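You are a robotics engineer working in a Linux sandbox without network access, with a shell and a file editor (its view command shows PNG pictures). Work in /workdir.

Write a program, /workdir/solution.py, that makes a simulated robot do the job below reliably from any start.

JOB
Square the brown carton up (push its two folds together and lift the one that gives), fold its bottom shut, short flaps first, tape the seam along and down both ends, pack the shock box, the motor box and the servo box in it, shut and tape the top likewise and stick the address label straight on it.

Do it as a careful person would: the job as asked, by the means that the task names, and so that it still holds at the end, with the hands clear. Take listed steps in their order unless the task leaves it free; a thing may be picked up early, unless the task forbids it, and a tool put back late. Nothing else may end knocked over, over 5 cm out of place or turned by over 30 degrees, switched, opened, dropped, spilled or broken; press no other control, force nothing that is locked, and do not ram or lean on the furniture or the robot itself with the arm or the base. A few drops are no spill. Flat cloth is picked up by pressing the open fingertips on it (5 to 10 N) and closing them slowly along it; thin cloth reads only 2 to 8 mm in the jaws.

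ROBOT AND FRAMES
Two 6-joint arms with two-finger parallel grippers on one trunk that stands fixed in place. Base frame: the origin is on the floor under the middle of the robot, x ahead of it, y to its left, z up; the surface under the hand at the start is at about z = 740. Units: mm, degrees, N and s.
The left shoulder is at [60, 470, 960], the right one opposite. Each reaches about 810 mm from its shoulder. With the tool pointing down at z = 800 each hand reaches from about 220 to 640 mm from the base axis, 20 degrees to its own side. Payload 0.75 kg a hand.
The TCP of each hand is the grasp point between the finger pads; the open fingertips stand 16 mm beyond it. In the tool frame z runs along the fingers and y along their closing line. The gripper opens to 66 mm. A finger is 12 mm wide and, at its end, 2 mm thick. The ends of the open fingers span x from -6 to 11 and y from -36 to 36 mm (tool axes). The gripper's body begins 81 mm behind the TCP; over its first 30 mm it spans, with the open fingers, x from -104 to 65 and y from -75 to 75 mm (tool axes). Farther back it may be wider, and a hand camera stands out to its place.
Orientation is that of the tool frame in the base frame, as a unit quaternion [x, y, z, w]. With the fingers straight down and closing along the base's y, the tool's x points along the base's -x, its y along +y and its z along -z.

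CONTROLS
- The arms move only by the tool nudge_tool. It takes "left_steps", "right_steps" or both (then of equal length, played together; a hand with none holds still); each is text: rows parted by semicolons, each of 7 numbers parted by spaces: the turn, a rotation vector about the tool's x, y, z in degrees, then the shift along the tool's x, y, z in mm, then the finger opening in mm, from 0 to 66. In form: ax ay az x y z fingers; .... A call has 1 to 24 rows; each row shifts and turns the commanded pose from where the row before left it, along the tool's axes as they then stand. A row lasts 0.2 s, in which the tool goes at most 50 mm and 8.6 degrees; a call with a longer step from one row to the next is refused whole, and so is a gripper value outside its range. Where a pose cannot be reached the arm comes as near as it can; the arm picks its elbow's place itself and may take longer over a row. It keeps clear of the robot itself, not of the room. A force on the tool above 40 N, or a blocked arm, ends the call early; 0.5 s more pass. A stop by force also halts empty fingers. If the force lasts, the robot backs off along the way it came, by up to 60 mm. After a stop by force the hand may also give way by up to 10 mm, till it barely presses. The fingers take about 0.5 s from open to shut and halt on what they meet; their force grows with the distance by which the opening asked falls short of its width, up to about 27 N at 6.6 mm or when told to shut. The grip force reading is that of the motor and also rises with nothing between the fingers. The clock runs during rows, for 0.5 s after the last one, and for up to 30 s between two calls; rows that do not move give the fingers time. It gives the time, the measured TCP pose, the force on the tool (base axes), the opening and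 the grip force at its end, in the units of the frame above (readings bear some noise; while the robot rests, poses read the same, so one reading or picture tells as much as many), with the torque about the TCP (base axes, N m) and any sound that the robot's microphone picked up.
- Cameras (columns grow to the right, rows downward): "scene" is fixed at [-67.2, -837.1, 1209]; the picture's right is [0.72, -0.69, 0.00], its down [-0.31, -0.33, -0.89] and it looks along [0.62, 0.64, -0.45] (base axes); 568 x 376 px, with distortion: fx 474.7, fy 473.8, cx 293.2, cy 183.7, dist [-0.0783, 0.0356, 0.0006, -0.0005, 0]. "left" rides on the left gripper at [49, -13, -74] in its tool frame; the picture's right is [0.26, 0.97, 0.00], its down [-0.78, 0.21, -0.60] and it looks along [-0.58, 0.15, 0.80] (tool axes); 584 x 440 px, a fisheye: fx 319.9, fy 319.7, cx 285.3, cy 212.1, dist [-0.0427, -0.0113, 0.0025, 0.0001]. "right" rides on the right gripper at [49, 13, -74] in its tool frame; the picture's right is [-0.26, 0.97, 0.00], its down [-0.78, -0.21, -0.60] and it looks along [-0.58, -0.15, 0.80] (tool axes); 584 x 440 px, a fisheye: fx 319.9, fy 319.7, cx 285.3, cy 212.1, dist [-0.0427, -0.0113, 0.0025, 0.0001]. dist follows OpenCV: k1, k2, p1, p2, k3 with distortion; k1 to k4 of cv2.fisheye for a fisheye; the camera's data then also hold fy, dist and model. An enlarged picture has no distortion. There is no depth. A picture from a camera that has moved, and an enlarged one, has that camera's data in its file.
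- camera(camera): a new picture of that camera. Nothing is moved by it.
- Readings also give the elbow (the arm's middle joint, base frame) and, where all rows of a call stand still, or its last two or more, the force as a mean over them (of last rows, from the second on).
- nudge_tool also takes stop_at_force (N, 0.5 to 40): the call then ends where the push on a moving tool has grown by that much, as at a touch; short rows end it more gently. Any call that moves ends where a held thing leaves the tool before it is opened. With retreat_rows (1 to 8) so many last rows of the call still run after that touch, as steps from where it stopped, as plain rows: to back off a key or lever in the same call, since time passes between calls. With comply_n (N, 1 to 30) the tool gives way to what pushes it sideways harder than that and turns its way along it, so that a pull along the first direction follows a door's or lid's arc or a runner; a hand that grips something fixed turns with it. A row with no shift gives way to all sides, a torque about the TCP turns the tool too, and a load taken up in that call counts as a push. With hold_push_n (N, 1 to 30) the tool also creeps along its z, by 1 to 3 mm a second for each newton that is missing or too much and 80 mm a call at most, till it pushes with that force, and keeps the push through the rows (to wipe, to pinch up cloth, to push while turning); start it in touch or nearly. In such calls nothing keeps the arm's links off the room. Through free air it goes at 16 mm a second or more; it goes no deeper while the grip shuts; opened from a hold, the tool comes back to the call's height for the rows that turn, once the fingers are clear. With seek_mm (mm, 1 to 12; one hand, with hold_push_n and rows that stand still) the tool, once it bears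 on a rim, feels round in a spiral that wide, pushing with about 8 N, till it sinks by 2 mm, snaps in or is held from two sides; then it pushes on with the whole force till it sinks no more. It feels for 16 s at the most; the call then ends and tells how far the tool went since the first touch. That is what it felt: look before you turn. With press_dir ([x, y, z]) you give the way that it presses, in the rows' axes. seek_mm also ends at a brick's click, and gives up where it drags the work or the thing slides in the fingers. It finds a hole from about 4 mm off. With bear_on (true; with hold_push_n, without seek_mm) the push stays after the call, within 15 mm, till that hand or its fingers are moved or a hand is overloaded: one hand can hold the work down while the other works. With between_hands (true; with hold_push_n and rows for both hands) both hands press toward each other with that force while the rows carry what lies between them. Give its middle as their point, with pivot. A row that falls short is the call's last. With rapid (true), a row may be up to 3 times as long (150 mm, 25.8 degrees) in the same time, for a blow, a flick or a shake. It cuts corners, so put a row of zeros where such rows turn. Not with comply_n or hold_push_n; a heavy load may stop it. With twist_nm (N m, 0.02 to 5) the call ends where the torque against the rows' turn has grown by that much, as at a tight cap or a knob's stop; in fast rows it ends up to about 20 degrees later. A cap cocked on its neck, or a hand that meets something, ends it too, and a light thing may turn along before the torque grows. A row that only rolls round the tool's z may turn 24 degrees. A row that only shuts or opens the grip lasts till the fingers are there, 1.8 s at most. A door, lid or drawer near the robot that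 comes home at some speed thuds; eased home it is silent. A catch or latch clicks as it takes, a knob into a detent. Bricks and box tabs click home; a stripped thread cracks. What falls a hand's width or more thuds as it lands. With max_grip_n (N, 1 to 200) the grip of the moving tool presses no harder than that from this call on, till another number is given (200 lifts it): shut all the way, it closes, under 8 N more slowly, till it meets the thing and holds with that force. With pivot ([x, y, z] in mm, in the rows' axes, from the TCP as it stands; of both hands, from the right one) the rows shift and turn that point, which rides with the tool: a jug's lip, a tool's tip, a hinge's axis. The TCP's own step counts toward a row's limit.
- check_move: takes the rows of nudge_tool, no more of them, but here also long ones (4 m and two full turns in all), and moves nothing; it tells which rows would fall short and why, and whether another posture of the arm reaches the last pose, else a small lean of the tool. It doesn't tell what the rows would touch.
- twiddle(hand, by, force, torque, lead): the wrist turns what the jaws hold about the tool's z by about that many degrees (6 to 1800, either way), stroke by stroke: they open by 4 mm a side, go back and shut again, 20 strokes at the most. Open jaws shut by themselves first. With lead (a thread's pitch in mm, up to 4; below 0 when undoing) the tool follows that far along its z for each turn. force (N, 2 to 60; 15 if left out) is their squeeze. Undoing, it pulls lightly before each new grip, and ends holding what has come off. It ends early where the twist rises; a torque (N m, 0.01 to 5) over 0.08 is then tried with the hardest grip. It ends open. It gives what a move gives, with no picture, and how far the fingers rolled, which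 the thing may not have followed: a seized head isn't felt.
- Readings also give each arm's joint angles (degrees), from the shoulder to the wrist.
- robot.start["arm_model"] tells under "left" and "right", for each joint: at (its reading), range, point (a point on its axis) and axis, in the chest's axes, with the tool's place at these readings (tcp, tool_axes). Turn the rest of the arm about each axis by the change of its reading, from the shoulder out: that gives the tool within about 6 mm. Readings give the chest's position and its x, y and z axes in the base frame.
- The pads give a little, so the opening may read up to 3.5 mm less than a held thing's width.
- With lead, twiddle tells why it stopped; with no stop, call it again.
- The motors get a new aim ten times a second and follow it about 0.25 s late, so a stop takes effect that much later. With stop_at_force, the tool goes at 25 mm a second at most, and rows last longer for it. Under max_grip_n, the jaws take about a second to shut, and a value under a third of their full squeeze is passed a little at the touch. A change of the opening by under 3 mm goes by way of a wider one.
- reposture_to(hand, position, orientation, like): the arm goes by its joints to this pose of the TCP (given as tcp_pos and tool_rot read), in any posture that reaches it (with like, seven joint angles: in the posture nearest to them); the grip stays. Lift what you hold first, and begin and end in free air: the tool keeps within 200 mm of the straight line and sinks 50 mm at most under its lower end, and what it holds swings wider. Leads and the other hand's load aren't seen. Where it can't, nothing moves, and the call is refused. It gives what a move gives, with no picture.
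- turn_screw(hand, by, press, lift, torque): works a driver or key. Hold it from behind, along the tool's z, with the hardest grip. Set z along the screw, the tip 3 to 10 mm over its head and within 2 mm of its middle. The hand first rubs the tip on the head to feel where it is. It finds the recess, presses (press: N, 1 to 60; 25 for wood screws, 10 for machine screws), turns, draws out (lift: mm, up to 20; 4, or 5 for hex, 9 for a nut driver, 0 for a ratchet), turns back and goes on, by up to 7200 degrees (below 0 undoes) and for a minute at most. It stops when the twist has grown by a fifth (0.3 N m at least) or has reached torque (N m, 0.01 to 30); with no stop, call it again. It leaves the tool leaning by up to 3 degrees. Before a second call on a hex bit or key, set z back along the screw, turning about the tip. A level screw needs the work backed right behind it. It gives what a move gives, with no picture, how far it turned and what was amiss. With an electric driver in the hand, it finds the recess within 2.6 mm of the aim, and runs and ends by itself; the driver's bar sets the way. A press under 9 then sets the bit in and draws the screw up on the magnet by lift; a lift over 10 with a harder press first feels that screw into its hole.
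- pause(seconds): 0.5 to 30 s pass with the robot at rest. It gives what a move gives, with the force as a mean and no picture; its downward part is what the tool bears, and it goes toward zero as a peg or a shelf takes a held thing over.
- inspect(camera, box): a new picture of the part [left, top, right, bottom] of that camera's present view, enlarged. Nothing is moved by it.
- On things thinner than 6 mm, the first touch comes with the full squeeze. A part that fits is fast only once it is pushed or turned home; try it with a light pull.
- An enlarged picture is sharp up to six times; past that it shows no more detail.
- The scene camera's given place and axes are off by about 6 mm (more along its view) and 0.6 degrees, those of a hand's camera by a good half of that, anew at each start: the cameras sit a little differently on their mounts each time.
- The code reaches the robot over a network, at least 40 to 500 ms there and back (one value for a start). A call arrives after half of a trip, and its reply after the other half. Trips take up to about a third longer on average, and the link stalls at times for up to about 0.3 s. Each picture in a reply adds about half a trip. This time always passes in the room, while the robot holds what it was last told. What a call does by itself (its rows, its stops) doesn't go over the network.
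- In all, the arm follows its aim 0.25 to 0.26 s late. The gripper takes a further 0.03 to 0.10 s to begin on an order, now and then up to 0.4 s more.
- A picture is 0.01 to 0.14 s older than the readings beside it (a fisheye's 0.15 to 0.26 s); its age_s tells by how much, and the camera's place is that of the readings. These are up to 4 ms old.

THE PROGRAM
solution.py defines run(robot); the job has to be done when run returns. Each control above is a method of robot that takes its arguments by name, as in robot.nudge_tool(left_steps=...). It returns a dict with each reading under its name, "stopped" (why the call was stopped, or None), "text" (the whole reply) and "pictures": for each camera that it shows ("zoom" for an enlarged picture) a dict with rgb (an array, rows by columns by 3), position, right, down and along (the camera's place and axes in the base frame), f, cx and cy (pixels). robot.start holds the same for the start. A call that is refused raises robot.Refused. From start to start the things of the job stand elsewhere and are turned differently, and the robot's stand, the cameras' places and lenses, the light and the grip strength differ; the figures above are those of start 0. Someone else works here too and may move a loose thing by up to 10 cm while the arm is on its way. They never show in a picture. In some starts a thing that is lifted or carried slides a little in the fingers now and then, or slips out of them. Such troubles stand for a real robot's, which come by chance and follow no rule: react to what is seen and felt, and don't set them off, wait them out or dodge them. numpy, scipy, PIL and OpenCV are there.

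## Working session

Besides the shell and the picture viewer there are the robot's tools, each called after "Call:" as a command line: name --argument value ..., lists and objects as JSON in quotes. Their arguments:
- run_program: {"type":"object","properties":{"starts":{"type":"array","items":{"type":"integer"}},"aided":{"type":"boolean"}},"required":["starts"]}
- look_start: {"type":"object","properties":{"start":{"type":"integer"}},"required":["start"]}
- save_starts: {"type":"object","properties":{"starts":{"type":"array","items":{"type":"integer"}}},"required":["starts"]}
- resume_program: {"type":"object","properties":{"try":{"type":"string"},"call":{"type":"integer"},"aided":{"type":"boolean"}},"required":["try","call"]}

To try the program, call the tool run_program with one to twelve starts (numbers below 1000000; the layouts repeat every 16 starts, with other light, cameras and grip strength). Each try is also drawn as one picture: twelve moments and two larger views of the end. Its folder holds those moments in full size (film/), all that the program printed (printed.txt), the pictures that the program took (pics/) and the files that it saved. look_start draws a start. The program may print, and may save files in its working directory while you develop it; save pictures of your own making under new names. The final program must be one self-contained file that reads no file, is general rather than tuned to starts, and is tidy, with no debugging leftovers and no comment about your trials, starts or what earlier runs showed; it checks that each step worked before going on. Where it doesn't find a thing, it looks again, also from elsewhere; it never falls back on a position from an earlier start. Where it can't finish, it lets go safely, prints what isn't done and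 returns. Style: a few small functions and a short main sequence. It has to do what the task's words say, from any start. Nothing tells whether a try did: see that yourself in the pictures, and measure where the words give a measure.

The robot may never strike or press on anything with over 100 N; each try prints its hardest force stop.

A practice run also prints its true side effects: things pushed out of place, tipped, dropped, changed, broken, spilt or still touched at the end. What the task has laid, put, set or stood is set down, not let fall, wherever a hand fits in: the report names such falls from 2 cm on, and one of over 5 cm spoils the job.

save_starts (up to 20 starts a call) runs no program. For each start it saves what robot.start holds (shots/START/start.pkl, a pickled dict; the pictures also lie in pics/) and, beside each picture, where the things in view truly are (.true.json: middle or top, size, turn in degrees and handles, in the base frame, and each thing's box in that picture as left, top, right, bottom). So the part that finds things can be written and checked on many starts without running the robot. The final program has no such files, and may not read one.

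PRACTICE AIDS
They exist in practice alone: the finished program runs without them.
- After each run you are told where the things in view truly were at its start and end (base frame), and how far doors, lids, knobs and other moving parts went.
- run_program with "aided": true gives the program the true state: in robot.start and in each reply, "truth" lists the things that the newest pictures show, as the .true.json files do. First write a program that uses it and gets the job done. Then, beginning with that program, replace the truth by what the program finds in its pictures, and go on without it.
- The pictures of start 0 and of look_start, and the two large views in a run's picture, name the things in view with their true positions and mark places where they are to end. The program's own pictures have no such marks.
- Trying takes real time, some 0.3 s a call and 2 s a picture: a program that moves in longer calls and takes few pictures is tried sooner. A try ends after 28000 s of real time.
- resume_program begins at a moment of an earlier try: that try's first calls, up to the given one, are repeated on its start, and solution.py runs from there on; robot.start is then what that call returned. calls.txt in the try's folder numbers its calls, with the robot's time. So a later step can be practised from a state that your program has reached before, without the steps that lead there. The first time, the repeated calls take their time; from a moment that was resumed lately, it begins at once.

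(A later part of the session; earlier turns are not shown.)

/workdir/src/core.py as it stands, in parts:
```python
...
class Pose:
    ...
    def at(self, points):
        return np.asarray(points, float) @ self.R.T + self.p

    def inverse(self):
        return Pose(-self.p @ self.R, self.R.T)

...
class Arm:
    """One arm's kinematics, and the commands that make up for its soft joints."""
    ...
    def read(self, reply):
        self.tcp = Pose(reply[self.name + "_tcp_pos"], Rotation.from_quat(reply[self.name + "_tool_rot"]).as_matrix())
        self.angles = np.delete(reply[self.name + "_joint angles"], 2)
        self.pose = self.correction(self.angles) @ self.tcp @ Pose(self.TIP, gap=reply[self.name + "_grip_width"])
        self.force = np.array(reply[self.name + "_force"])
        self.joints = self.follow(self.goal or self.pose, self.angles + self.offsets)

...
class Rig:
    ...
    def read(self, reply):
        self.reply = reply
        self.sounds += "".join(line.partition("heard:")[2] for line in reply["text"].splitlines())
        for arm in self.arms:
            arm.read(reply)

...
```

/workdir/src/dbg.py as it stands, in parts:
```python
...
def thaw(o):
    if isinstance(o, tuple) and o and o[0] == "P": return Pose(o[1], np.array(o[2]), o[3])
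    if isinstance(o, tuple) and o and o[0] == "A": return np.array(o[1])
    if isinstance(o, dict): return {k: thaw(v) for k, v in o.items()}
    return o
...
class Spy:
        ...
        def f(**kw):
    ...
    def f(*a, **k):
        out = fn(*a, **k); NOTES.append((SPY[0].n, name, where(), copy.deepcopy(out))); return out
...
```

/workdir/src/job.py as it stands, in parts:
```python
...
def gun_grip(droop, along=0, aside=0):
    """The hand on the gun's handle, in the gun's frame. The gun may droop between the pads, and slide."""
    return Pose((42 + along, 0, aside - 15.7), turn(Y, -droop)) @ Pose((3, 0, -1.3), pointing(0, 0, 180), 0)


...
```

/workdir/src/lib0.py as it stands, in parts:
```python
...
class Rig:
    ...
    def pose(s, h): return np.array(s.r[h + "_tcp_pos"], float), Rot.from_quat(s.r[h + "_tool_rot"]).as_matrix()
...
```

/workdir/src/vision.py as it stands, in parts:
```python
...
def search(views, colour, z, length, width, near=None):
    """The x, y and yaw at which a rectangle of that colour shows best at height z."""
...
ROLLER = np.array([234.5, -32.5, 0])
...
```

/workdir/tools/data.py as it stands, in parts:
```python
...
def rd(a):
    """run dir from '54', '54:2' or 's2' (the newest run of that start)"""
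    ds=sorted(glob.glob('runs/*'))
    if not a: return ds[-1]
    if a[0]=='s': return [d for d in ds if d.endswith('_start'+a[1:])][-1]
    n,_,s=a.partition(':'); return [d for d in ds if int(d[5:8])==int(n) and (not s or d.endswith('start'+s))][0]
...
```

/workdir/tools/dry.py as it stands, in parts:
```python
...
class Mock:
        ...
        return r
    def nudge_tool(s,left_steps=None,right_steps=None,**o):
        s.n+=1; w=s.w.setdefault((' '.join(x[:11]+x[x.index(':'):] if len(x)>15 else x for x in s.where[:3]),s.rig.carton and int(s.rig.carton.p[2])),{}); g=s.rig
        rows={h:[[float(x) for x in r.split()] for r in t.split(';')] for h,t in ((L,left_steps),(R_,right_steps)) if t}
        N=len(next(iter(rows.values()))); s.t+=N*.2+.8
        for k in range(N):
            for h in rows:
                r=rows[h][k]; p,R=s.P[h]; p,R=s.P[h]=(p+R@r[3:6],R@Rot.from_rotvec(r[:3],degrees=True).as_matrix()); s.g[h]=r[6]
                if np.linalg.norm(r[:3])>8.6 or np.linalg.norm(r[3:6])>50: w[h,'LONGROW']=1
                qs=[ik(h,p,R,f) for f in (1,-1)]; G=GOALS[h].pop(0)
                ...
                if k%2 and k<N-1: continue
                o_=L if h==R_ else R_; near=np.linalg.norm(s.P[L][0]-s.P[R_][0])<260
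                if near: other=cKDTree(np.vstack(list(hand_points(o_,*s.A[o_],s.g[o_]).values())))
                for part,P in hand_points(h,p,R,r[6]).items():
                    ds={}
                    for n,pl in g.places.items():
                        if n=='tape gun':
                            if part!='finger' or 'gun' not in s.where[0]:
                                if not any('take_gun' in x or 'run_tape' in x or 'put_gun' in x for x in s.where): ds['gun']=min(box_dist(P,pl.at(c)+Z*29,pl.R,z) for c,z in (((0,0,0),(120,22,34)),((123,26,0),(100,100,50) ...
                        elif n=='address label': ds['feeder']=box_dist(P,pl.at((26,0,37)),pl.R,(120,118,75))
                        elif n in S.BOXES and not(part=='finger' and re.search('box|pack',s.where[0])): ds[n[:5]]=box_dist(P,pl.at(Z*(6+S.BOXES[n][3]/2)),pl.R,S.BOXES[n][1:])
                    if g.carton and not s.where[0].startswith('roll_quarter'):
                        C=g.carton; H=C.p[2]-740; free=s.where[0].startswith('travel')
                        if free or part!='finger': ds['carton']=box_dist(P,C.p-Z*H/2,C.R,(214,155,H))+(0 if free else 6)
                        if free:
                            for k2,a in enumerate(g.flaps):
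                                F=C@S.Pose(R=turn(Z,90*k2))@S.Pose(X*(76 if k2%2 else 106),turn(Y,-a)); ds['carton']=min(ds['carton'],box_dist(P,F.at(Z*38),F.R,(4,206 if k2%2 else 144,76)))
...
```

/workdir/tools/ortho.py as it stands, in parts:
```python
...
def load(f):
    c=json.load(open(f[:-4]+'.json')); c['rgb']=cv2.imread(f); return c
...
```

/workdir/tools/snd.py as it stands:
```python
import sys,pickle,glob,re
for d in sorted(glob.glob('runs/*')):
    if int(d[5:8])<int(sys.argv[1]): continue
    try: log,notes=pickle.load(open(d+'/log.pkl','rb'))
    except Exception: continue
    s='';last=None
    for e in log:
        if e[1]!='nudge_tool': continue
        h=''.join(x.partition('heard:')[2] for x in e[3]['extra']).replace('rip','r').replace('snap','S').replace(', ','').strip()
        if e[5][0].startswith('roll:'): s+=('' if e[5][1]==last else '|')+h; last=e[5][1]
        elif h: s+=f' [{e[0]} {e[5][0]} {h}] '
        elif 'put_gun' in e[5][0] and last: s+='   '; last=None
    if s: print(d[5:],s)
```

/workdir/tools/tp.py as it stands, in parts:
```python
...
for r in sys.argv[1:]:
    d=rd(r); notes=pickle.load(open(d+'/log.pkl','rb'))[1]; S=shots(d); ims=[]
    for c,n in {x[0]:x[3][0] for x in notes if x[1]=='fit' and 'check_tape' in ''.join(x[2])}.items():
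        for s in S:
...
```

Call:
run_program --starts '[1600,1601,1604,1605,1608,1612,1614,1615]' --aided true

```text
start 1600: the program ran to its end; ended at 1295 s after 567 calls; force stops 0; side effects: none; picture: runs/065_start1600/film.png
truly, at the start (base frame, mm): shock box middle [380.0, 93.0, 758.0], turned -168.0 degrees; brown carton inside top [417.0, -292.0, 818.0], turned -91.0 degrees; motor box middle [304.0, 158.0, 767.0], turned -168.0 degrees; servo box middle [418.0, 183.0, 762.0], turned -168.0 degrees; address label middle [492.0, -67.0, 815.0], turned -84.0 degrees; brown carton back wall middle [459.0, -442.0, 751.0], turned to 178.0 degrees (shut 90.0, open 0.0); brown carton left wall middle [462.0, -262.0, 748.0], turned to 2.0 degrees (shut 90.0, open 0.0); brown carton back bottom flap middle [371.0, -441.0, 751.0], turned to 0.0 degrees (shut 90.0, open 0.0); brown carton front bottom flap middle [373.0, -291.0, 742.0], turned to 0.0 degrees (shut 90.0, open 0.0); brown carton left bottom flap middle [377.0, -261.0, 748.0], turned to 0.0 degrees (shut 90.0, open 0.0); brown carton back top flap middle [548.0, -444.0, 751.0], turned to 0.0 degrees (shut 90.0, open 0.0); brown carton front top flap middle [550.0, -294.0, 742.0], turned to 0.0 degrees (shut 90.0, open 0.0); brown carton left top flap middle [547.0, -264.0, 748.0], turned to 0.0 degrees (shut 90.0, open 0.0); carton leaflet middle [761.0, -366.0, 873.0], turned -102.0 degrees; spares board middle [361.0, 132.0, 743.0], turned -168.0 degrees; red tape gun middle [402.0, -645.0, 769.0], turned 1.0 degrees
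truly, at the end (base frame, mm): brown carton middle [441.0, -252.0, 792.0], turned -63.0 degrees; address label middle [492.0, -67.0, 815.0], turned -84.0 degrees; brown carton left top flap middle [344.0, -228.0, 839.0], turned to 90.0 degrees (shut 90.0, open 0.0); brown carton left wall middle [325.0, -194.0, 792.0], turned to 87.5 degrees (shut 90.0, open 0.0); brown carton front top flap middle [407.0, -269.0, 843.0], turned to 90.3 degrees (shut 90.0, open 0.0); label feeder middle [518.0, -64.0, 777.0], turned -84.0 degrees; brown carton back top flap middle [341.0, -310.0, 843.0], turned to 89.4 degrees (shut 90.0, open 0.0); brown carton right top flap middle [404.0, -351.0, 839.0], turned to 90.1 degrees (shut 90.0, open 0.0); spares board middle [361.0, 132.0, 743.0], turned -168.0 degrees; brown carton right wall middle [423.0, -385.0, 792.0], turned to 87.5 degrees (shut 90.0, open 0.0); brown carton back wall middle [307.0, -327.0, 792.0], turned to 92.5 degrees (shut 90.0, open 0.0); red tape gun middle [419.0, -650.0, 769.0], turned 1.0 degrees; orange t-shirt middle [620.0, 134.0, 775.0], its own corners (two of the hem, then the upper outer ends) [[625.0, 215.0, 742.0], [643.0, 139.0, 741.0], [522.0, 118.0, 741.0], [693.0, 195.0, 743.0]], the middle of its top edge [568.0, 42.0, 742.0], 17% lying open
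truly, parts that move: brown carton back wall turns from 90 (shut) to 0 (open) degrees: 178 at the start, 45 to 178 on the way, 92.5 at the end; brown carton left wall turns from 90 (shut) to 0 (open) degrees: 2 at the start, 2 to 135 on the way, 87.5 at the end; brown carton back bottom flap turns from 90 (shut) to 0 (open) degrees: 0 at the start, -51.8 to 90.4 on the way, 90 at the end; brown carton front bottom flap turns from 90 (shut) to 0 (open) degrees: 0 at the start, -2.5 to 90.4 on the way, 90 at the end; brown carton left bottom flap turns from 90 (shut) to 0 (open) degrees: 0 at the start, 0 to 154.8 on the way, 89.7 at the end; brown carton back top flap turns from 90 (shut) to 0 (open) degrees: 0 at the start, -22.2 to 90.4 on the way, 89.4 at the end; brown carton front top flap turns from 90 (shut) to 0 (open) degrees: 0 at the start, -108.3 to 90.3 on the way, 90.3 at the end; brown carton left top flap turns from 90 (shut) to 0 (open) degrees: 0 at the start, -72.6 to 141.3 on the way, 90 at the end

start 1601: the program ran to its end; ended at 1564 s after 649 calls; force stops 0; side effects: none; picture: runs/065_start1601/film.png
truly, at the start (base frame, mm): brown carton middle [375.0, -240.0, 742.0], turned -90.0 degrees; shock box middle [379.0, 163.0, 758.0], turned -76.0 degrees; brown carton inside top [330.0, -240.0, 818.0], turned -90.0 degrees; motor box middle [317.0, 85.0, 767.0], turned -76.0 degrees; servo box middle [288.0, 197.0, 762.0], turned -76.0 degrees; address label middle [494.0, -15.0, 815.0], turned -90.0 degrees; brown carton left wall middle [375.0, -210.0, 748.0], turned to 2.0 degrees (shut 90.0, open 0.0); brown carton left top flap middle [460.0, -210.0, 748.0], turned to 0.0 degrees (shut 90.0, open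 0.0); brown carton left bottom flap middle [290.0, -210.0, 748.0], turned to 0.0 degrees (shut 90.0, open 0.0); brown carton front top flap middle [464.0, -240.0, 742.0], turned to 0.0 degrees (shut 90.0, open 0.0); brown carton front bottom flap middle [286.0, -240.0, 742.0], turned to 0.0 degrees (shut 90.0, open 0.0); brown carton back wall middle [375.0, -390.0, 751.0], turned to 178.0 degrees (shut 90.0, open 0.0); brown carton back top flap middle [464.0, -390.0, 751.0], turned to 0.0 degrees (shut 90.0, open 0.0); brown carton back bottom flap middle [286.0, -390.0, 751.0], turned to 0.0 degrees (shut 90.0, open 0.0); spares board middle [341.0, 143.0, 743.0], turned -76.0 degrees; label feeder middle [520.0, -15.0, 777.0], turned -90.0 degrees
truly, at the end (base frame, mm): brown carton middle [436.0, -212.0, 792.0], turned -60.0 degrees; address label middle [494.0, -15.0, 815.0], turned -90.0 degrees; brown carton left top flap middle [337.0, -191.0, 839.0], turned to 90.0 degrees (shut 90.0, open 0.0); brown carton left wall middle [317.0, -158.0, 792.0], turned to 88.7 degrees (shut 90.0, open 0.0); brown carton front top flap middle [403.0, -231.0, 843.0], turned to 90.3 degrees (shut 90.0, open 0.0); label feeder middle [520.0, -15.0, 777.0], turned -90.0 degrees; brown carton back top flap middle [337.0, -272.0, 844.0], turned to 88.9 degrees (shut 90.0, open 0.0); spares board middle [341.0, 143.0, 743.0], turned -76.0 degrees; brown carton right top flap middle [404.0, -311.0, 838.0], turned to 91.5 degrees (shut 90.0, open 0.0); brown carton back wall middle [304.0, -291.0, 792.0], turned to 91.3 degrees (shut 90.0, open 0.0); brown carton right wall middle [423.0, -344.0, 792.0], turned to 88.7 degrees (shut 90.0, open 0.0); orange t-shirt middle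 [620.0, 184.0, 775.0], its own corners (two of the hem, then the upper outer ends) [[625.0, 265.0, 742.0], [643.0, 189.0, 741.0], [522.0, 168.0, 741.0], [693.0, 245.0, 743.0]], the middle of its top edge [568.0, 92.0, 742.0], 17% lying open
truly, parts that move: brown carton left wall turns from 90 (shut) to 0 (open) degrees: 2 at the start, 2 to 135 on the way, 88.7 at the end; brown carton left top flap turns from 90 (shut) to 0 (open) degrees: 0 at the start, -72.8 to 141.2 on the way, 90 at the end; brown carton left bottom flap turns from 90 (shut) to 0 (open) degrees: 0 at the start, 0 to 156.2 on the way, 89.7 at the end; brown carton front top flap turns from 90 (shut) to 0 (open) degrees: 0 at the start, -113.3 to 90.4 on the way, 90.3 at the end; brown carton front bottom flap turns from 90 (shut) to 0 (open) degrees: 0 at the start, -2.7 to 90.4 on the way, 90 at the end; brown carton back wall turns from 90 (shut) to 0 (open) degrees: 178 at the start, 45 to 178 on the way, 91.3 at the end; brown carton back top flap turns from 90 (shut) to 0 (open) degrees: 0 at the start, -21.9 to 90.4 on the way, 88.9 at the end; brown carton back bottom flap turns from 90 (shut) to 0 (open) degrees: 0 at the start, -53.9 to 90.4 on the way, 90 at the end

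start 1604: the program ran to its end; ended at 339 s after 176 calls; force stops 0; side effects: none; picture: runs/065_start1604/film.png
truly, at the start (base frame, mm): brown carton middle [354.0, -149.0, 742.0], turned -85.0 degrees; shock box middle [294.0, 186.0, 758.0], turned 70.0 degrees; brown carton inside top [310.0, -153.0, 818.0], turned -85.0 degrees; motor box middle [390.0, 214.0, 767.0], turned 70.0 degrees; servo box middle [349.0, 106.0, 762.0], turned 70.0 degrees; address label middle [518.0, 12.0, 815.0], turned -84.0 degrees; brown carton left wall middle [352.0, -119.0, 748.0], turned to 2.0 degrees (shut 90.0, open 0.0); brown carton left bottom flap middle [267.0, -126.0, 748.0], turned to 0.0 degrees (shut 90.0, open 0.0); brown carton front bottom flap middle [266.0, -157.0, 742.0], turned to 0.0 degrees (shut 90.0, open 0.0); brown carton left top flap middle [436.0, -112.0, 748.0], turned to 0.0 degrees (shut 90.0, open 0.0); brown carton front top flap middle [443.0, -142.0, 742.0], turned to 0.0 degrees (shut 90.0, open 0.0); spares board middle [337.0, 181.0, 743.0], turned 70.0 degrees; brown carton back wall middle [367.0, -299.0, 751.0], turned to 178.0 degrees (shut 90.0, open 0.0); brown carton back bottom flap middle [278.0, -306.0, 751.0], turned to 0.0 degrees (shut 90.0, open 0.0); brown carton back top flap middle [455.0, -291.0, 751.0], turned to 0.0 degrees (shut 90.0, open 0.0); label feeder middle [544.0, 15.0, 777.0], turned -84.0 degrees
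truly, at the end (base frame, mm): brown carton middle [424.0, -181.0, 742.0], turned -62.0 degrees; shock box middle [294.0, 186.0, 758.0], turned 70.0 degrees; brown carton inside top [385.0, -202.0, 818.0], turned -62.0 degrees; motor box middle [390.0, 214.0, 767.0], turned 70.0 degrees; servo box middle [349.0, 106.0, 762.0], turned 70.0 degrees; address label middle [518.0, 12.0, 815.0], turned -84.0 degrees; brown carton back wall middle [495.0, -313.0, 751.0], turned to 178.0 degrees (shut 90.0, open 0.0); brown carton back bottom flap middle [416.0, -355.0, 751.0], turned to 0.0 degrees (shut 90.0, open 0.0); brown carton back top flap middle [573.0, -272.0, 751.0], turned to 0.0 degrees (shut 90.0, open 0.0); brown carton left wall middle [410.0, -154.0, 748.0], turned to 2.0 degrees (shut 90.0, open 0.0); brown carton front bottom flap middle [346.0, -223.0, 742.0], turned to 0.1 degrees (shut 90.0, open 0.0); brown carton left bottom flap middle [335.0, -194.0, 748.0], turned to 0.0 degrees (shut 90.0, open 0.0); brown carton front top flap middle [503.0, -139.0, 742.0], turned to 0.1 degrees (shut 90.0, open 0.0); brown carton left top flap middle [485.0, -114.0, 748.0], turned to 0.0 degrees (shut 90.0, open 0.0); carton leaflet middle [752.0, -309.0, 873.0], turned -93.0 degrees; label feeder middle [544.0, 15.0, 777.0], turned -84.0 degrees
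truly, parts that move: brown carton left wall turns from 90 (shut) to 0 (open) degrees: 2 at the start, 2 to 2 on the way, 2 at the end; brown carton left bottom flap turns from 90 (shut) to 0 (open) degrees: 0 at the start, 0 to 0 on the way, 0 at the end; brown carton front bottom flap turns from 90 (shut) to 0 (open) degrees: 0 at the start, 0 to 0.1 on the way, 0.1 at the end; brown carton left top flap turns from 90 (shut) to 0 (open) degrees: 0 at the start, 0 to 0 on the way, 0 at the end; brown carton front top flap turns from 90 (shut) to 0 (open) degrees: 0 at the start, 0 to 0.1 on the way, 0.1 at the end; brown carton back wall turns from 90 (shut) to 0 (open) degrees: 178 at the start, 178 to 178 on the way, 178 at the end; brown carton back bottom flap turns from 90 (shut) to 0 (open) degrees: 0 at the start, 0 to 0 on the way, 0 at the end; brown carton back top flap turns from 90 (shut) to 0 (open) degrees: 0 at the start, 0 to 0 on the way, 0 at the end

start 1605: the program ran to its end; ended at 1287 s after 536 calls; force stops 0; side effects: none; picture: runs/065_start1605/film.png
truly, at the start (base frame, mm): shock box middle [460.0, 75.0, 758.0], turned -92.0 degrees; brown carton inside top [391.0, -184.0, 818.0], turned -95.0 degrees; motor box middle [378.0, 18.0, 767.0], turned -92.0 degrees; servo box middle [382.0, 134.0, 762.0], turned -92.0 degrees; address label middle [569.0, 11.0, 815.0], turned -101.0 degrees; brown carton back wall middle [422.0, -338.0, 751.0], turned to 178.0 degrees (shut 90.0, open 0.0); brown carton back bottom flap middle [333.0, -330.0, 751.0], turned to 0.0 degrees (shut 90.0, open 0.0); brown carton front bottom flap middle [347.0, -180.0, 742.0], turned to 0.0 degrees (shut 90.0, open 0.0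); brown carton left wall middle [438.0, -158.0, 748.0], turned to 2.0 degrees (shut 90.0, open 0.0); brown carton left bottom flap middle [354.0, -151.0, 748.0], turned to 0.0 degrees (shut 90.0, open 0.0); brown carton back top flap middle [510.0, -346.0, 751.0], turned to 0.0 degrees (shut 90.0, open 0.0); brown carton front top flap middle [524.0, -196.0, 742.0], turned to 0.0 degrees (shut 90.0, open 0.0); brown carton left top flap middle [523.0, -166.0, 748.0], turned to 0.0 degrees (shut 90.0, open 0.0); spares board middle [418.0, 66.0, 743.0], turned -92.0 degrees; red tape gun middle [483.0, -569.0, 769.0], turned -1.0 degrees; label feeder middle [595.0, 6.0, 777.0], turned -101.0 degrees
truly, at the end (base frame, mm): brown carton middle [450.0, -240.0, 792.0], turned -59.0 degrees; address label middle [400.0, -270.0, 845.0], turned -150.0 degrees; brown carton left top flap middle [351.0, -221.0, 839.0], turned to 90.0 degrees (shut 90.0, open 0.0); brown carton right top flap middle [420.0, -340.0, 838.0], turned to 91.5 degrees (shut 90.0, open 0.0); brown carton left wall middle [330.0, -188.0, 792.0], turned to 88.8 degrees (shut 90.0, open 0.0); brown carton front top flap middle [418.0, -259.0, 843.0], turned to 90.3 degrees (shut 90.0, open 0.0); brown carton back top flap middle [353.0, -301.0, 843.0], turned to 89.8 degrees (shut 90.0, open 0.0); brown carton right wall middle [440.0, -372.0, 792.0], turned to 88.8 degrees (shut 90.0, open 0.0); red tape gun middle [495.0, -567.0, 769.0], turned 5.0 degrees; spares board middle [418.0, 66.0, 743.0], turned -92.0 degrees; brown carton back wall middle [320.0, -321.0, 792.0], turned to 91.2 degrees (shut 90.0, open 0.0); label feeder middle [595.0, 6.0, 777.0], turned -101.0 degrees
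truly, parts that move: brown carton back wall turns from 90 (shut) to 0 (open) degrees: 178 at the start, 45 to 178 on the way, 91.2 at the end; brown carton back bottom flap turns from 90 (shut) to 0 (open) degrees: 0 at the start, -56.9 to 90.4 on the way, 90 at the end; brown carton front bottom flap turns from 90 (shut) to 0 (open) degrees: 0 at the start, -2.8 to 90.3 on the way, 90 at the end; brown carton left wall turns from 90 (shut) to 0 (open) degrees: 2 at the start, 2 to 135 on the way, 88.8 at the end; brown carton left bottom flap turns from 90 (shut) to 0 (open) degrees: 0 at the start, 0 to 151 on the way, 89.7 at the end; brown carton back top flap turns from 90 (shut) to 0 (open) degrees: 0 at the start, -21.9 to 90.4 on the way, 89.8 at the end; brown carton front top flap turns from 90 (shut) to 0 (open) degrees: 0 at the start, -107.6 to 90.4 on the way, 90.3 at the end; brown carton left top flap turns from 90 (shut) to 0 (open) degrees: 0 at the start, -70.8 to 141.1 on the way, 90 at the end

start 1608: the program ran to its end; ended at 1327 s after 578 calls; force stops 0; side effects: none; picture: runs/065_start1608/film.png
truly, at the start (base frame, mm): brown carton middle [513.0, -172.0, 742.0], turned -85.0 degrees; shock box middle [344.0, 198.0, 758.0], turned 66.0 degrees; brown carton inside top [468.0, -175.0, 818.0], turned -85.0 degrees; motor box middle [441.0, 221.0, 767.0], turned 66.0 degrees; servo box middle [394.0, 115.0, 762.0], turned 66.0 degrees; address label middle [569.0, 78.0, 815.0], turned -99.0 degrees; spares board middle [386.0, 190.0, 743.0], turned 66.0 degrees; brown carton front bottom flap middle [424.0, -179.0, 742.0], turned to 0.0 degrees (shut 90.0, open 0.0); brown carton left bottom flap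 middle [426.0, -149.0, 748.0], turned to 0.0 degrees (shut 90.0, open 0.0); brown carton back bottom flap middle [437.0, -329.0, 751.0], turned to 0.0 degrees (shut 90.0, open 0.0); brown carton left wall middle [510.0, -142.0, 748.0], turned to 2.0 degrees (shut 90.0, open 0.0); brown carton back wall middle [525.0, -321.0, 751.0], turned to 178.0 degrees (shut 90.0, open 0.0); brown carton left top flap middle [595.0, -135.0, 748.0], turned to 0.0 degrees (shut 90.0, open 0.0); label feeder middle [595.0, 74.0, 777.0], turned -99.0 degrees; brown carton front top flap middle [601.0, -164.0, 742.0], turned to 0.0 degrees (shut 90.0, open 0.0); brown carton back top flap middle [614.0, -314.0, 751.0], turned to 0.0 degrees (shut 90.0, open 0.0)
truly, at the end (base frame, mm): brown carton middle [440.0, -187.0, 792.0], turned -63.0 degrees; address label middle [384.0, -208.0, 847.0], turned -154.0 degrees; brown carton left top flap middle [341.0, -162.0, 839.0], turned to 90.0 degrees (shut 90.0, open 0.0); brown carton right top flap middle [403.0, -285.0, 838.0], turned to 91.6 degrees (shut 90.0, open 0.0); brown carton left wall middle [323.0, -129.0, 792.0], turned to 88.7 degrees (shut 90.0, open 0.0); red tape gun middle [458.0, -507.0, 769.0], turned 15.0 degrees; brown carton right wall middle [421.0, -318.0, 792.0], turned to 88.7 degrees (shut 90.0, open 0.0); brown carton front top flap middle [406.0, -204.0, 843.0], turned to 90.3 degrees (shut 90.0, open 0.0); brown carton back top flap middle [339.0, -243.0, 843.0], turned to 89.9 degrees (shut 90.0, open 0.0); brown carton back wall middle [305.0, -260.0, 792.0], turned to 91.3 degrees (shut 90.0, open 0.0); spares board middle [386.0, 190.0, 743.0], turned 66.0 degrees; label feeder middle [595.0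, 74.0, 777.0], turned -99.0 degrees
truly, parts that move: brown carton front bottom flap turns from 90 (shut) to 0 (open) degrees: 0 at the start, -2 to 90.4 on the way, 90 at the end; brown carton left bottom flap turns from 90 (shut) to 0 (open) degrees: 0 at the start, 0 to 158.5 on the way, 89.7 at the end; brown carton back bottom flap turns from 90 (shut) to 0 (open) degrees: 0 at the start, -55.3 to 90.4 on the way, 90 at the end; brown carton left wall turns from 90 (shut) to 0 (open) degrees: 2 at the start, 2 to 135 on the way, 88.7 at the end; brown carton back wall turns from 90 (shut) to 0 (open) degrees: 178 at the start, 45 to 178 on the way, 91.3 at the end; brown carton left top flap turns from 90 (shut) to 0 (open) degrees: 0 at the start, -71.9 to 141.2 on the way, 90 at the end; brown carton front top flap turns from 90 (shut) to 0 (open) degrees: 0 at the start, -110.6 to 90.4 on the way, 90.3 at the end; brown carton back top flap turns from 90 (shut) to 0 (open) degrees: 0 at the start, -21.2 to 90.4 on the way, 89.9 at the end

start 1612: the program ran to its end; ended at 1520 s after 667 calls; force stops 0; side effects: parcel front top is still touched; picture: runs/065_start1612/film.png
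truly, at the start (base frame, mm): brown carton middle [410.0, -236.0, 742.0], turned -73.0 degrees; shock box middle [421.0, 56.0, 758.0], turned -105.0 degrees; brown carton inside top [367.0, -249.0, 818.0], turned -73.0 degrees; motor box middle [328.0, 19.0, 767.0], turned -105.0 degrees; servo box middle [359.0, 131.0, 762.0], turned -105.0 degrees; address label middle [559.0, -17.0, 815.0], turned -75.0 degrees; spares board middle [378.0, 57.0, 743.0], turned -105.0 degrees; label feeder middle [585.0, -11.0, 777.0], turned -75.0 degrees; brown carton left bottom flap middle [320.0, -233.0, 748.0], turned to 0.0 degrees (shut 90.0, open 0.0); brown carton left wall middle [401.0, -207.0, 748.0], turned to 2.0 degrees (shut 90.0, open 0.0); brown carton front bottom flap middle [325.0, -262.0, 742.0], turned to 0.0 degrees (shut 90.0, open 0.0); brown carton left top flap middle [482.0, -182.0, 748.0], turned to 0.0 degrees (shut 90.0, open 0.0); brown carton front top flap middle [495.0, -210.0, 742.0], turned to 0.0 degrees (shut 90.0, open 0.0); brown carton back bottom flap middle [370.0, -406.0, 751.0], turned to 0.0 degrees (shut 90.0, open 0.0); brown carton back wall middle [455.0, -379.0, 751.0], turned to 178.0 degrees (shut 90.0, open 0.0); brown carton back top flap middle [539.0, -353.0, 751.0], turned to 0.0 degrees (shut 90.0, open 0.0)
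truly, at the end (base frame, mm): brown carton middle [424.0, -260.0, 792.0], turned -75.0 degrees; address label middle [559.0, -17.0, 815.0], turned -75.0 degrees; brown carton left top flap middle [333.0, -215.0, 839.0], turned to 90.0 degrees (shut 90.0, open 0.0); brown carton left wall middle [322.0, -178.0, 792.0], turned to 88.7 degrees (shut 90.0, open 0.0); brown carton front top flap middle [387.0, -270.0, 843.0], turned to 90.3 degrees (shut 90.0, open 0.0); brown carton left bottom flap middle [333.0, -215.0, 745.0], turned to 89.7 degrees (shut 90.0, open 0.0); brown carton front bottom flap middle [387.0, -270.0, 742.0], turned to 90.0 degrees (shut 90.0, open 0.0); brown carton back top flap middle [313.0, -293.0, 844.0], turned to 88.2 degrees (shut 90.0, open 0.0); brown carton right top flap middle [368.0, -348.0, 838.0], turned to 91.5 degrees (shut 90.0, open 0.0); brown carton back bottom flap middle [313.0, -293.0, 742.0], turned to 90.0 degrees (shut 90.0, open 0.0); brown carton back wall middle [277.0, -303.0, 793.0], turned to 91.3 degrees (shut 90.0, open 0.0); label feeder middle [585.0, -11.0, 777.0], turned -75.0 degrees; spares board middle [378.0, 57.0, 743.0], turned -105.0 degrees; brown carton right wall middle [378.0, -384.0, 793.0], turned to 88.7 degrees (shut 90.0, open 0.0); red tape gun middle [473.0, -607.0, 769.0], turned 6.0 degrees; carton leaflet middle [832.0, -247.0, 873.0], turned -87.0 degrees
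truly, parts that move: brown carton left bottom flap turns from 90 (shut) to 0 (open) degrees: 0 at the start, 0 to 152.5 on the way, 89.7 at the end; brown carton left wall turns from 90 (shut) to 0 (open) degrees: 2 at the start, 2 to 135 on the way, 88.7 at the end; brown carton front bottom flap turns from 90 (shut) to 0 (open) degrees: 0 at the start, -2.7 to 90.3 on the way, 90 at the end; brown carton left top flap turns from 90 (shut) to 0 (open) degrees: 0 at the start, -74.3 to 141.1 on the way, 90 at the end; brown carton front top flap turns from 90 (shut) to 0 (open) degrees: 0 at the start, -111.2 to 90.4 on the way, 90.3 at the end; brown carton back bottom flap turns from 90 (shut) to 0 (open) degrees: 0 at the start, -51.5 to 90.4 on the way, 90 at the end; brown carton back wall turns from 90 (shut) to 0 (open) degrees: 178 at the start, 45 to 178 on the way, 91.3 at the end; brown carton back top flap turns from 90 (shut) to 0 (open) degrees: 0 at the start, -22.1 to 90.4 on the way, 88.2 at the end

start 1614: the program ran to its end; ended at 1388 s after 616 calls; force stops 0; side effects: none; picture: runs/065_start1614/film.png
truly, at the start (base frame, mm): brown carton middle [458.0, -222.0, 742.0], turned -84.0 degrees; shock box middle [360.0, 155.0, 758.0], turned 93.0 degrees; brown carton inside top [413.0, -227.0, 818.0], turned -84.0 degrees; motor box middle [437.0, 219.0, 767.0], turned 93.0 degrees; servo box middle [442.0, 103.0, 762.0], turned 93.0 degrees; address label middle [551.0, -11.0, 815.0], turned -93.0 degrees; spares board middle [401.0, 167.0, 743.0], turned 93.0 degrees; label feeder middle [577.0, -13.0, 777.0], turned -93.0 degrees; brown carton left bottom flap middle [370.0, -201.0, 748.0], turned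 to 0.0 degrees (shut 90.0, open 0.0); brown carton front bottom flap middle [369.0, -231.0, 742.0], turned to 0.0 degrees (shut 90.0, open 0.0); brown carton left wall middle [455.0, -192.0, 748.0], turned to 2.0 degrees (shut 90.0, open 0.0); brown carton back bottom flap middle [385.0, -381.0, 751.0], turned to 0.0 degrees (shut 90.0, open 0.0); brown carton left top flap middle [539.0, -184.0, 748.0], turned to 0.0 degrees (shut 90.0, open 0.0); brown carton back wall middle [473.0, -371.0, 751.0], turned to 178.0 degrees (shut 90.0, open 0.0); brown carton front top flap middle [546.0, -213.0, 742.0], turned to 0.0 degrees (shut 90.0, open 0.0); orange t-shirt middle [720.0, 184.0, 775.0], its own corners (two of the hem, then the upper outer ends) [[725.0, 265.0, 742.0], [743.0, 189.0, 741.0], [622.0, 168.0, 741.0], [793.0, 245.0, 743.0]], the middle of its top edge [668.0, 92.0, 742.0], 17% lying open
truly, at the end (base frame, mm): brown carton middle [450.0, -214.0, 792.0], turned -58.0 degrees; address label middle [551.0, -11.0, 815.0], turned -93.0 degrees; brown carton left top flap middle [350.0, -196.0, 839.0], turned to 90.0 degrees (shut 90.0, open 0.0); brown carton left wall middle [329.0, -164.0, 792.0], turned to 89.0 degrees (shut 90.0, open 0.0); brown carton front top flap middle [418.0, -234.0, 843.0], turned to 90.3 degrees (shut 90.0, open 0.0); brown carton back top flap middle [353.0, -276.0, 844.0], turned to 89.0 degrees (shut 90.0, open 0.0); label feeder middle [577.0, -13.0, 777.0], turned -93.0 degrees; spares board middle [402.0, 167.0, 743.0], turned 93.0 degrees; brown carton right top flap middle [421.0, -314.0, 839.0], turned to 90.0 degrees (shut 90.0, open 0.0); brown carton back wall middle [321.0, -296.0, 792.0], turned to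 91.0 degrees (shut 90.0, open 0.0); brown carton right wall middle [441.0, -346.0, 792.0], turned to 89.0 degrees (shut 90.0, open 0.0); red tape gun middle [495.0, -575.0, 769.0], turned 6.0 degrees
truly, parts that move: brown carton left bottom flap turns from 90 (shut) to 0 (open) degrees: 0 at the start, 0 to 153.5 on the way, 89.8 at the end; brown carton front bottom flap turns from 90 (shut) to 0 (open) degrees: 0 at the start, -2.2 to 90.4 on the way, 90.1 at the end; brown carton left wall turns from 90 (shut) to 0 (open) degrees: 2 at the start, 2 to 135 on the way, 89 at the end; brown carton back bottom flap turns from 90 (shut) to 0 (open) degrees: 0 at the start, -54.1 to 90.5 on the way, 90.1 at the end; brown carton left top flap turns from 90 (shut) to 0 (open) degrees: 0 at the start, -71.9 to 141.1 on the way, 90 at the end; brown carton back wall turns from 90 (shut) to 0 (open) degrees: 178 at the start, 45 to 178 on the way, 91 at the end; brown carton front top flap turns from 90 (shut) to 0 (open) degrees: 0 at the start, -112.6 to 90.3 on the way, 90.3 at the end; brown carton back top flap turns from 90 (shut) to 0 (open) degrees: 0 at the start, -21.4 to 90.3 on the way, 89 at the end

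start 1615: the program ran to its end; ended at 751 s after 329 calls; force stops 0; side effects: none; picture: runs/065_start1615/film.png
truly, at the start (base frame, mm): shock box middle [464.0, -8.0, 758.0], turned -81.0 degrees; brown carton inside top [443.0, -324.0, 818.0], turned -84.0 degrees; motor box middle [395.0, -80.0, 767.0], turned -81.0 degrees; servo box middle [376.0, 35.0, 762.0], turned -81.0 degrees; address label middle [611.0, -78.0, 815.0], turned -91.0 degrees; brown carton left bottom flap middle [400.0, -299.0, 748.0], turned to 0.0 degrees (shut 90.0, open 0.0); brown carton front bottom flap middle [399.0, -329.0, 742.0], turned to 0.0 degrees (shut 90.0, open 0.0); brown carton back bottom flap middle [415.0, -478.0, 751.0], turned to 0.0 degrees (shut 90.0, open 0.0); brown carton left wall middle [485.0, -290.0, 748.0], turned to 2.0 degrees (shut 90.0, open 0.0); brown carton back wall middle [503.0, -469.0, 751.0], turned to 178.0 degrees (shut 90.0, open 0.0); brown carton left top flap middle [569.0, -281.0, 748.0], turned to 0.0 degrees (shut 90.0, open 0.0); brown carton front top flap middle [576.0, -311.0, 742.0], turned to 0.0 degrees (shut 90.0, open 0.0); brown carton back top flap middle [592.0, -460.0, 751.0], turned to 0.0 degrees (shut 90.0, open 0.0)
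truly, at the end (base frame, mm): brown carton middle [360.0, -304.0, 866.0], turned -101.0 degrees; shock box middle [464.0, -6.0, 758.0], turned -81.0 degrees; brown carton inside top [436.0, -319.0, 911.0], turned -101.0 degrees; motor box middle [395.0, -78.0, 767.0], turned -81.0 degrees; servo box middle [376.0, 37.0, 762.0], turned -81.0 degrees; address label middle [611.0, -78.0, 815.0], turned -91.0 degrees; brown carton left wall middle [456.0, -218.0, 866.0], turned to 87.5 degrees (shut 90.0, open 0.0); brown carton left bottom flap middle [447.0, -255.0, 911.0], turned to 92.4 degrees (shut 90.0, open 0.0); brown carton left top flap middle [456.0, -217.0, 781.0], turned to -1.0 degrees (shut 90.0, open 0.0); brown carton front bottom flap middle [398.0, -312.0, 917.0], turned to 90.0 degrees (shut 90.0, open 0.0); brown carton back bottom flap middle [472.0, -333.0, 917.0], turned to 90.2 degrees (shut 90.0, open 0.0); brown carton back wall middle [510.0, -341.0, 866.0], turned to 92.5 degrees (shut 90.0, open 0.0); brown carton front top flap middle [360.0, -304.0, 778.0], turned to 0.4 degrees (shut 90.0, open 0.0); spares board middle [424.0, -23.0, 743.0], turned -81.0 degrees; brown carton back top flap middle [504.0, -340.0, 777.0], turned to 8.0 degrees (shut 90.0, open 0.0); brown carton right bottom flap middle [423.0, -390.0, 912.0], turned to 90.9 degrees (shut 90.0, open 0.0)
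truly, parts that move: brown carton left bottom flap turns from 90 (shut) to 0 (open) degrees: 0 at the start, 0 to 154.8 on the way, 92.4 at the end; brown carton front bottom flap turns from 90 (shut) to 0 (open) degrees: 0 at the start, -3.3 to 90.4 on the way, 90 at the end; brown carton back bottom flap turns from 90 (shut) to 0 (open) degrees: 0 at the start, -56.4 to 90.4 on the way, 90.2 at the end; brown carton left wall turns from 90 (shut) to 0 (open) degrees: 2 at the start, 2 to 135 on the way, 87.5 at the end; brown carton back wall turns from 90 (shut) to 0 (open) degrees: 178 at the start, 45 to 178 on the way, 92.5 at the end; brown carton left top flap turns from 90 (shut) to 0 (open) degrees: 0 at the start, -5.8 to 2 on the way, -1 at the end; brown carton front top flap turns from 90 (shut) to 0 (open) degrees: 0 at the start, -4.1 to 3.4 on the way, 0.4 at the end; brown carton back top flap turns from 90 (shut) to 0 (open) degrees: 0 at the start, 0 to 18.8 on the way, 8 at the end
```

```bash
cd /workdir; for s in 1600 1601 1604 1605 1608 1612 1614 1615; do echo == $s; ONLY=FAIL python3 tools/v.py 65:$s t | grep FAIL | cut -c1-170; done; python3 tools/snd.py 65
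```

```text
== 1600
FAILED check the top's tape
461 FAIL require:19 run_tape:1027 ('the tape does not take on the left end',)
530 FAIL require:19 check_tape:1062 ('no tape shows on the left end',)
541 FAIL require:19 check_tape:1062 ('no tape shows on the left end',)
552 FAIL require:19 check_tape:1062 ('no tape shows on the left end',)
563 FAIL require:19 check_tape:1062 ('no tape shows on the left end',)
566 FAIL main:0 ("check the top's tape",)
== 1601
FAILED check the top's tape
275 FAIL require:19 take_box:1114 ('the shock box is out of reach',)
488 FAIL require:19 run_tape:1027 ('the tape does not take on the left end',)
540 FAIL require:19 run_tape:1027 ('the tape does not take on the left end',)
612 FAIL require:19 check_tape:1062 ('no tape shows on the left end',)
623 FAIL require:19 check_tape:1062 ('no tape shows on the left end',)
634 FAIL require:19 check_tape:1062 ('no tape shows on the left end',)
645 FAIL require:19 check_tape:1062 ('no tape shows on the left end',)
648 FAIL main:0 ("check the top's tape",)
== 1604
FAILED square the carton up
64 FAIL slide_into_r:757 pinch_upper_:763 ('the flat carton does not slide',)
99 FAIL slide_into_r:757 pinch_upper_:763 ('the flat carton does not slide',)
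134 FAIL slide_into_r:757 pinch_upper_:763 ('the flat carton does not slide',)
169 FAIL slide_into_r:757 pinch_upper_:763 ('the flat carton does not slide',)
175 FAIL main:0 ('square the carton up',)
== 1605
56 FAIL check_reply:287 set_down:303 ('a hand cannot reach its place',)
== 1608
172 FAIL require:19 run_tape:1028 ('the tape is not cut',)
== 1612
FAILED tape the top
164 FAIL require:19 run_tape:1013 ('the tape does not take on the right end',)
305 FAIL require:19 check_hold:307 ('the left hand does not hold the shock box',)
512 FAIL require:19 run_tape:1027 ('the tape does not take on the left end',)
563 FAIL require:19 run_tape:1027 ('the tape does not take on the left end',)
613 FAIL require:19 run_tape:1027 ('the tape does not take on the left end',)
655 FAIL require:19 run_tape:1016 ('the tape does not take on the seam',)
666 FAIL main:0 ('tape the top',)
== 1614
FAILED check the top's tape
460 FAIL require:19 run_tape:1027 ('the tape does not take on the left end',)
510 FAIL require:19 run_tape:1027 ('the tape does not take on the left end',)
579 FAIL require:19 check_tape:1062 ('no tape shows on the left end',)
590 FAIL require:19 check_tape:1062 ('no tape shows on the left end',)
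601 FAIL require:19 check_tape:1062 ('no tape shows on the left end',)
612 FAIL require:19 check_tape:1062 ('no tape shows on the left end',)
615 FAIL main:0 ("check the top's tape",)
== 1615
FAILED tape the bottom
166 FAIL require:19 run_tape:1013 ('the tape does not take on the right end',)
218 FAIL require:19 run_tape:1027 ('the tape does not take on the left end',)
273 FAIL require:19 run_tape:1027 ('the tape does not take on the left end',)
318 FAIL require:19 run_tape:1013 ('the tape does not take on the right end',)
328 FAIL main:0 ('tape the bottom',)
065_start1600 |||rr|||rr|rrr|rrr|||rr|S||   |||rSrr|||rrr|r|S|||   |||rSrr|||rr|rrr|rrrrr|||r|S||   
065_start1601 |||rr|||rrr|rr|rrrr|||rrr|S||   |||rSrr|r||r|rrr|rrrrr||| [490 travel:291 S]    |||rSrr|r||r|rrr|rrrrr||| [542 travel:291 S]    ||r|SrSrr|r||r|rrr|rrrrr|||r|S||   
065_start1605 |||rrr|||rr|rr|rrrrr|||rr|S||   |||rSrr|r||r|rrr|rrrr|||r|SrS||   
065_start1608 |||rr|||rrr|rr|rrrr|||r| [173 tape_seam:1049 S]    |||rr|||Sr|rrr|rrrrr|||r|S||   |||rSrr|||rr|rrr|rrrrr|||rrSr|S||   
065_start1612 |||r|||S|   |||rr|||rr|rr|rrrr|||r|S||   |||rSrr|r||r|rrr|rrrrr||| [514 travel:291 S]    ||r|SrSrr|r||r|rrr|rrrrr||| [565 travel:291 S]    ||r|SrSrr|||rr|rrr|rrrrr||| [615 travel:291 S]    |||rSrr||| [656 tape_seam:1049 S]    
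065_start1614 |||rr|r||rr|rrr|rrrr|||rr|S||   ||r|Srr|r||rr|rr|rrrr||| [462 travel:291 S]    |||rSrr|||rr|rrr|rrrr|r|| [512 travel:291 S]    |||rSrr|||rr|rrr|rrrr|||r|S||   
065_start1615 |||r|S|||   |||rrr|||rr|rrr|rrrrr||| [220 travel:291 S]    |||||rrr|||rr|rr [266 run_tape:1021 r] |rrrrr||| [275 travel:291 S]    |||||||   
```

```bash
cd /workdir && sed -i "s/if x\[1\]=='fit' and 'check_tape' in ''.join(x\[2\])}/if x[1]=='fit' and 'check_tape' in ''.join(x[2]) and not any(y[1]=='FAIL' and 'check_tape' in ''.join(y[2]) and 0<x[0]-y[0]<20 for y in notes)}/" tools/tp.py && python3 tools/tp.py 65:1600 65:1601 65:1605 65:1608 65:1612 65:1614; cat > tools/lw.py <<'E'
"""lw.py regex run:start...: roller place (from the hand's reading) and forces in the carton's frame during run_tape"""
import sys,re; sys.path.insert(0,'tools')
from data import *
for r in sys.argv[2:]:
    log,notes=pickle.load(open(rd(r)+'/log.pkl','rb')); line=''; last=None
    for e in log:
        if e[1]=='nudge_tool' and e[5][0].startswith('roll:') and re.search(sys.argv[1],e[5][1]):
            n=[x for x in notes if x[0]<e[0] and 'take_gun' in x[2][0] and x[1]=='fit'][-1]; g=thaw(e[4]['g']); C=g['carton']
            if n[0]!=last: line+=f"\n{r[-4:]} {e[0]} H{C.p[2]-740:.0f} {np.round(n[3][0]).astype(int)}"; last=n[0]
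            a=Arm('right',1); vars(a).update(thaw(e[4]['right'])); a.read(e[3]); G=C.inverse()@a.pose@gun_grip(*n[3][0]).inverse()
            p=G.at(ROLLER)-8*Z; lean=np.degrees(np.arctan2(-G.R[0,0],-G.R[2,0])); f=C.R.T@a.force
            h=''.join(x.partition('heard:')[2] for x in e[3]['extra']).replace('rip','r').replace('snap','S').replace(', ','').strip()
            line+=f" | {p[0]:.0f},{p[1]:.0f},{p[2]:.0f} l{lean:.0f} f{f[0]:.0f},{f[2]:.0f} g{a.pose.gap:.1f} {h}"
    print(re.sub(' +',' ',line.strip()))
E
python3 tools/lw.py '102[5-8]' 65:1600 65:1601 65:1605 65:1608 65:1612 65:1614 65:1615; python3 tools/lw.py '101[4-7]' 64:9
```

```text
1600 167 H171 [50 13 -2] | 131,2,2 l59 f-7,-5 g22.0 | 130,3,-1 l65 f-7,-5 g22.0 | 108,3,-38 l67 f6,-1 g24.0 rr | 103,3,-42 l46 f10,-6 g24.3 S
1600 459 H101 [48 14 -5] | 132,3,2 l59 f-8,-3 g22.2 | 131,3,-1 l65 f-8,-3 g22.2 | 94,-6,-15 l72 f8,6 g22.3 
1600 511 H101 [51 13 -3] | 129,5,3 l59 f-8,-4 g21.8 | 129,4,1 l66 f-8,-3 g21.8 | 110,4,-13 l71 f15,9 g22.6 r | 89,3,-40 l47 f8,-6 g23.0 S
1601 166 H171 [38 13 -6] | 130,1,2 l59 f-6,-5 g21.9 | 129,0,1 l66 f-7,-4 g21.9 | 106,2,-34 l68 f7,-2 g23.5 rrr | 100,0,-43 l46 f10,-6 g23.5 S
1601 486 H101 [39 10 -7] | 131,4,1 l59 f-7,-3 g21.8 | 129,2,1 l66 f-8,-3 g21.8 | 112,-3,-1 l73 f13,10 g22.0 
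1601 538 H101 [45 12 -4] | 131,4,4 l59 f-7,-3 g21.6 | 130,3,2 l65 f-7,-4 g21.6 | 112,-1,-3 l72 f16,10 g21.9 
1601 591 H101 [44 13 -3] | 130,4,2 l59 f-5,-4 g21.9 | 129,5,0 l66 f-7,-2 g21.9 | 110,-0,-2 l73 f15,12 g21.8 r | 113,-8,-2 l49 f17,16 g21.9 | 113,-13,-1 l42 f15,20 g21.9 | 106,-6,-25 l32 f11,8 g22.1 S
1605 195 H171 [52 13 -2] | 130,3,1 l59 f-7,-5 g21.9 | 130,1,-1 l66 f-7,-5 g21.9 | 108,3,-39 l67 f9,-1 g23.2 rr | 102,3,-43 l46 f11,-4 g23.2 S
1605 472 H101 [51 9 -4] | 130,2,4 l59 f-7,-4 g21.6 | 129,2,2 l66 f-7,-4 g21.6 | 108,1,-13 l71 f9,7 g22.9 r | 112,-8,-10 l48 f16,13 g23.0 | 110,-14,-7 l40 f13,17 g22.6 | 98,-8,-27 l33 f10,6 g21.9 SrS
1608 166 H171 [50 12 -4] | 131,3,1 l59 f-9,-6 g21.8 | 130,3,-1 l66 f-9,-5 g21.8 | 101,2,-34 l67 f5,-2 g24.2 r | 95,1,-41 l47 f10,-3 g24.2 | 98,1,-40 l39 f9,-1 g24.2 | 102,2,-39 l32 f11,1 g24.2 | 105,-1,-39 l24 f10,3 g24.2 
1608 220 H171 [51 13 -4] | 132,2,3 l60 f-9,-5 g22.0 | 130,3,-2 l65 f-9,-5 g22.0 | 105,1,-37 l67 f7,-2 g25.0 r | 99,2,-39 l46 f12,-2 g25.0 S
1608 513 H101 [50 12 -3] | 130,4,2 l59 f-9,-4 g22.1 | 130,4,-1 l66 f-10,-3 g22.1 | 103,5,-38 l67 f4,-2 g26.2 rrSr | 99,2,-40 l46 f11,-4 g26.2 S
1612 214 H171 [48 8 -5] | 133,3,4 l59 f-9,-5 g21.6 | 132,2,0 l65 f-8,-4 g21.6 | 102,4,-34 l67 f5,-2 g22.8 r | 97,4,-41 l46 f10,-5 g22.9 S
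1612 510 H101 [49 11 -4] | 131,6,3 l59 f-8,-4 g21.6 | 129,6,0 l66 f-8,-4 g21.6 | 111,3,-9 l71 f16,9 g22.4 
1612 561 H101 [50 9 -3] | 129,4,1 l59 f-5,-3 g21.9 | 128,4,-1 l65 f-8,-3 g21.9 | 107,1,-8 l72 f13,10 g22.6 
1612 611 H101 [50 10 -3] | 130,3,2 l59 f-7,-3 g21.8 | 130,4,-0 l66 f-8,-3 g21.8 | 108,1,-9 l72 f13,10 g22.7
1614 168 H171 [50 16 0] | 132,1,3 l59 f-7,-4 g21.7 | 131,2,1 l66 f-9,-5 g21.7 | 106,1,-37 l67 f5,-2 g23.6 rr | 100,1,-43 l46 f11,-5 g23.6 S
1614 458 H101 [52 19 4] | 131,1,6 l59 f-8,-4 g21.9 | 132,1,4 l66 f-9,-4 g21.9 | 116,1,-11 l70 f13,8 g22.7 
1614 508 H101 [52 16 -3] | 131,3,3 l59 f-8,-4 g21.3 r | 130,4,2 l66 f-8,-3 g21.3 | 114,1,-11 l71 f14,8 g22.9 
1614 558 H101 [52 14 -2] | 132,4,3 l59 f-5,-3 g21.9 | 130,4,1 l66 f-5,-4 g21.9 | 114,1,-14 l71 f14,8 g22.8 r | 118,-8,-10 l47 f16,15 g23.3 | 116,-14,-5 l40 f16,19 g23.0 | 104,-5,-28 l32 f9,9 g21.9 S
1615 216 H171 [51 7 -3] | 131,3,4 l59 f-6,-5 g21.7 | 131,4,1 l66 f-6,-4 g21.7 | 106,1,-11 l71 f14,8 g22.5 
1615 271 H171 [49 5 -7] | 132,1,3 l59 f-10,-6 g21.8 | 130,3,-0 l65 f-9,-5 g21.8 | 104,0,-8 l72 f12,10 g22.3
64:9 461 H101 [54 10 3] | 131,1,4 l47 f-9,-5 g21.8 | 131,0,-1 l53 f-10,-5 g21.8 | 107,2,-38 l54 f7,-0 g23.4 rrSr | 106,3,-44 l45 f15,-6 g23.7 S
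```

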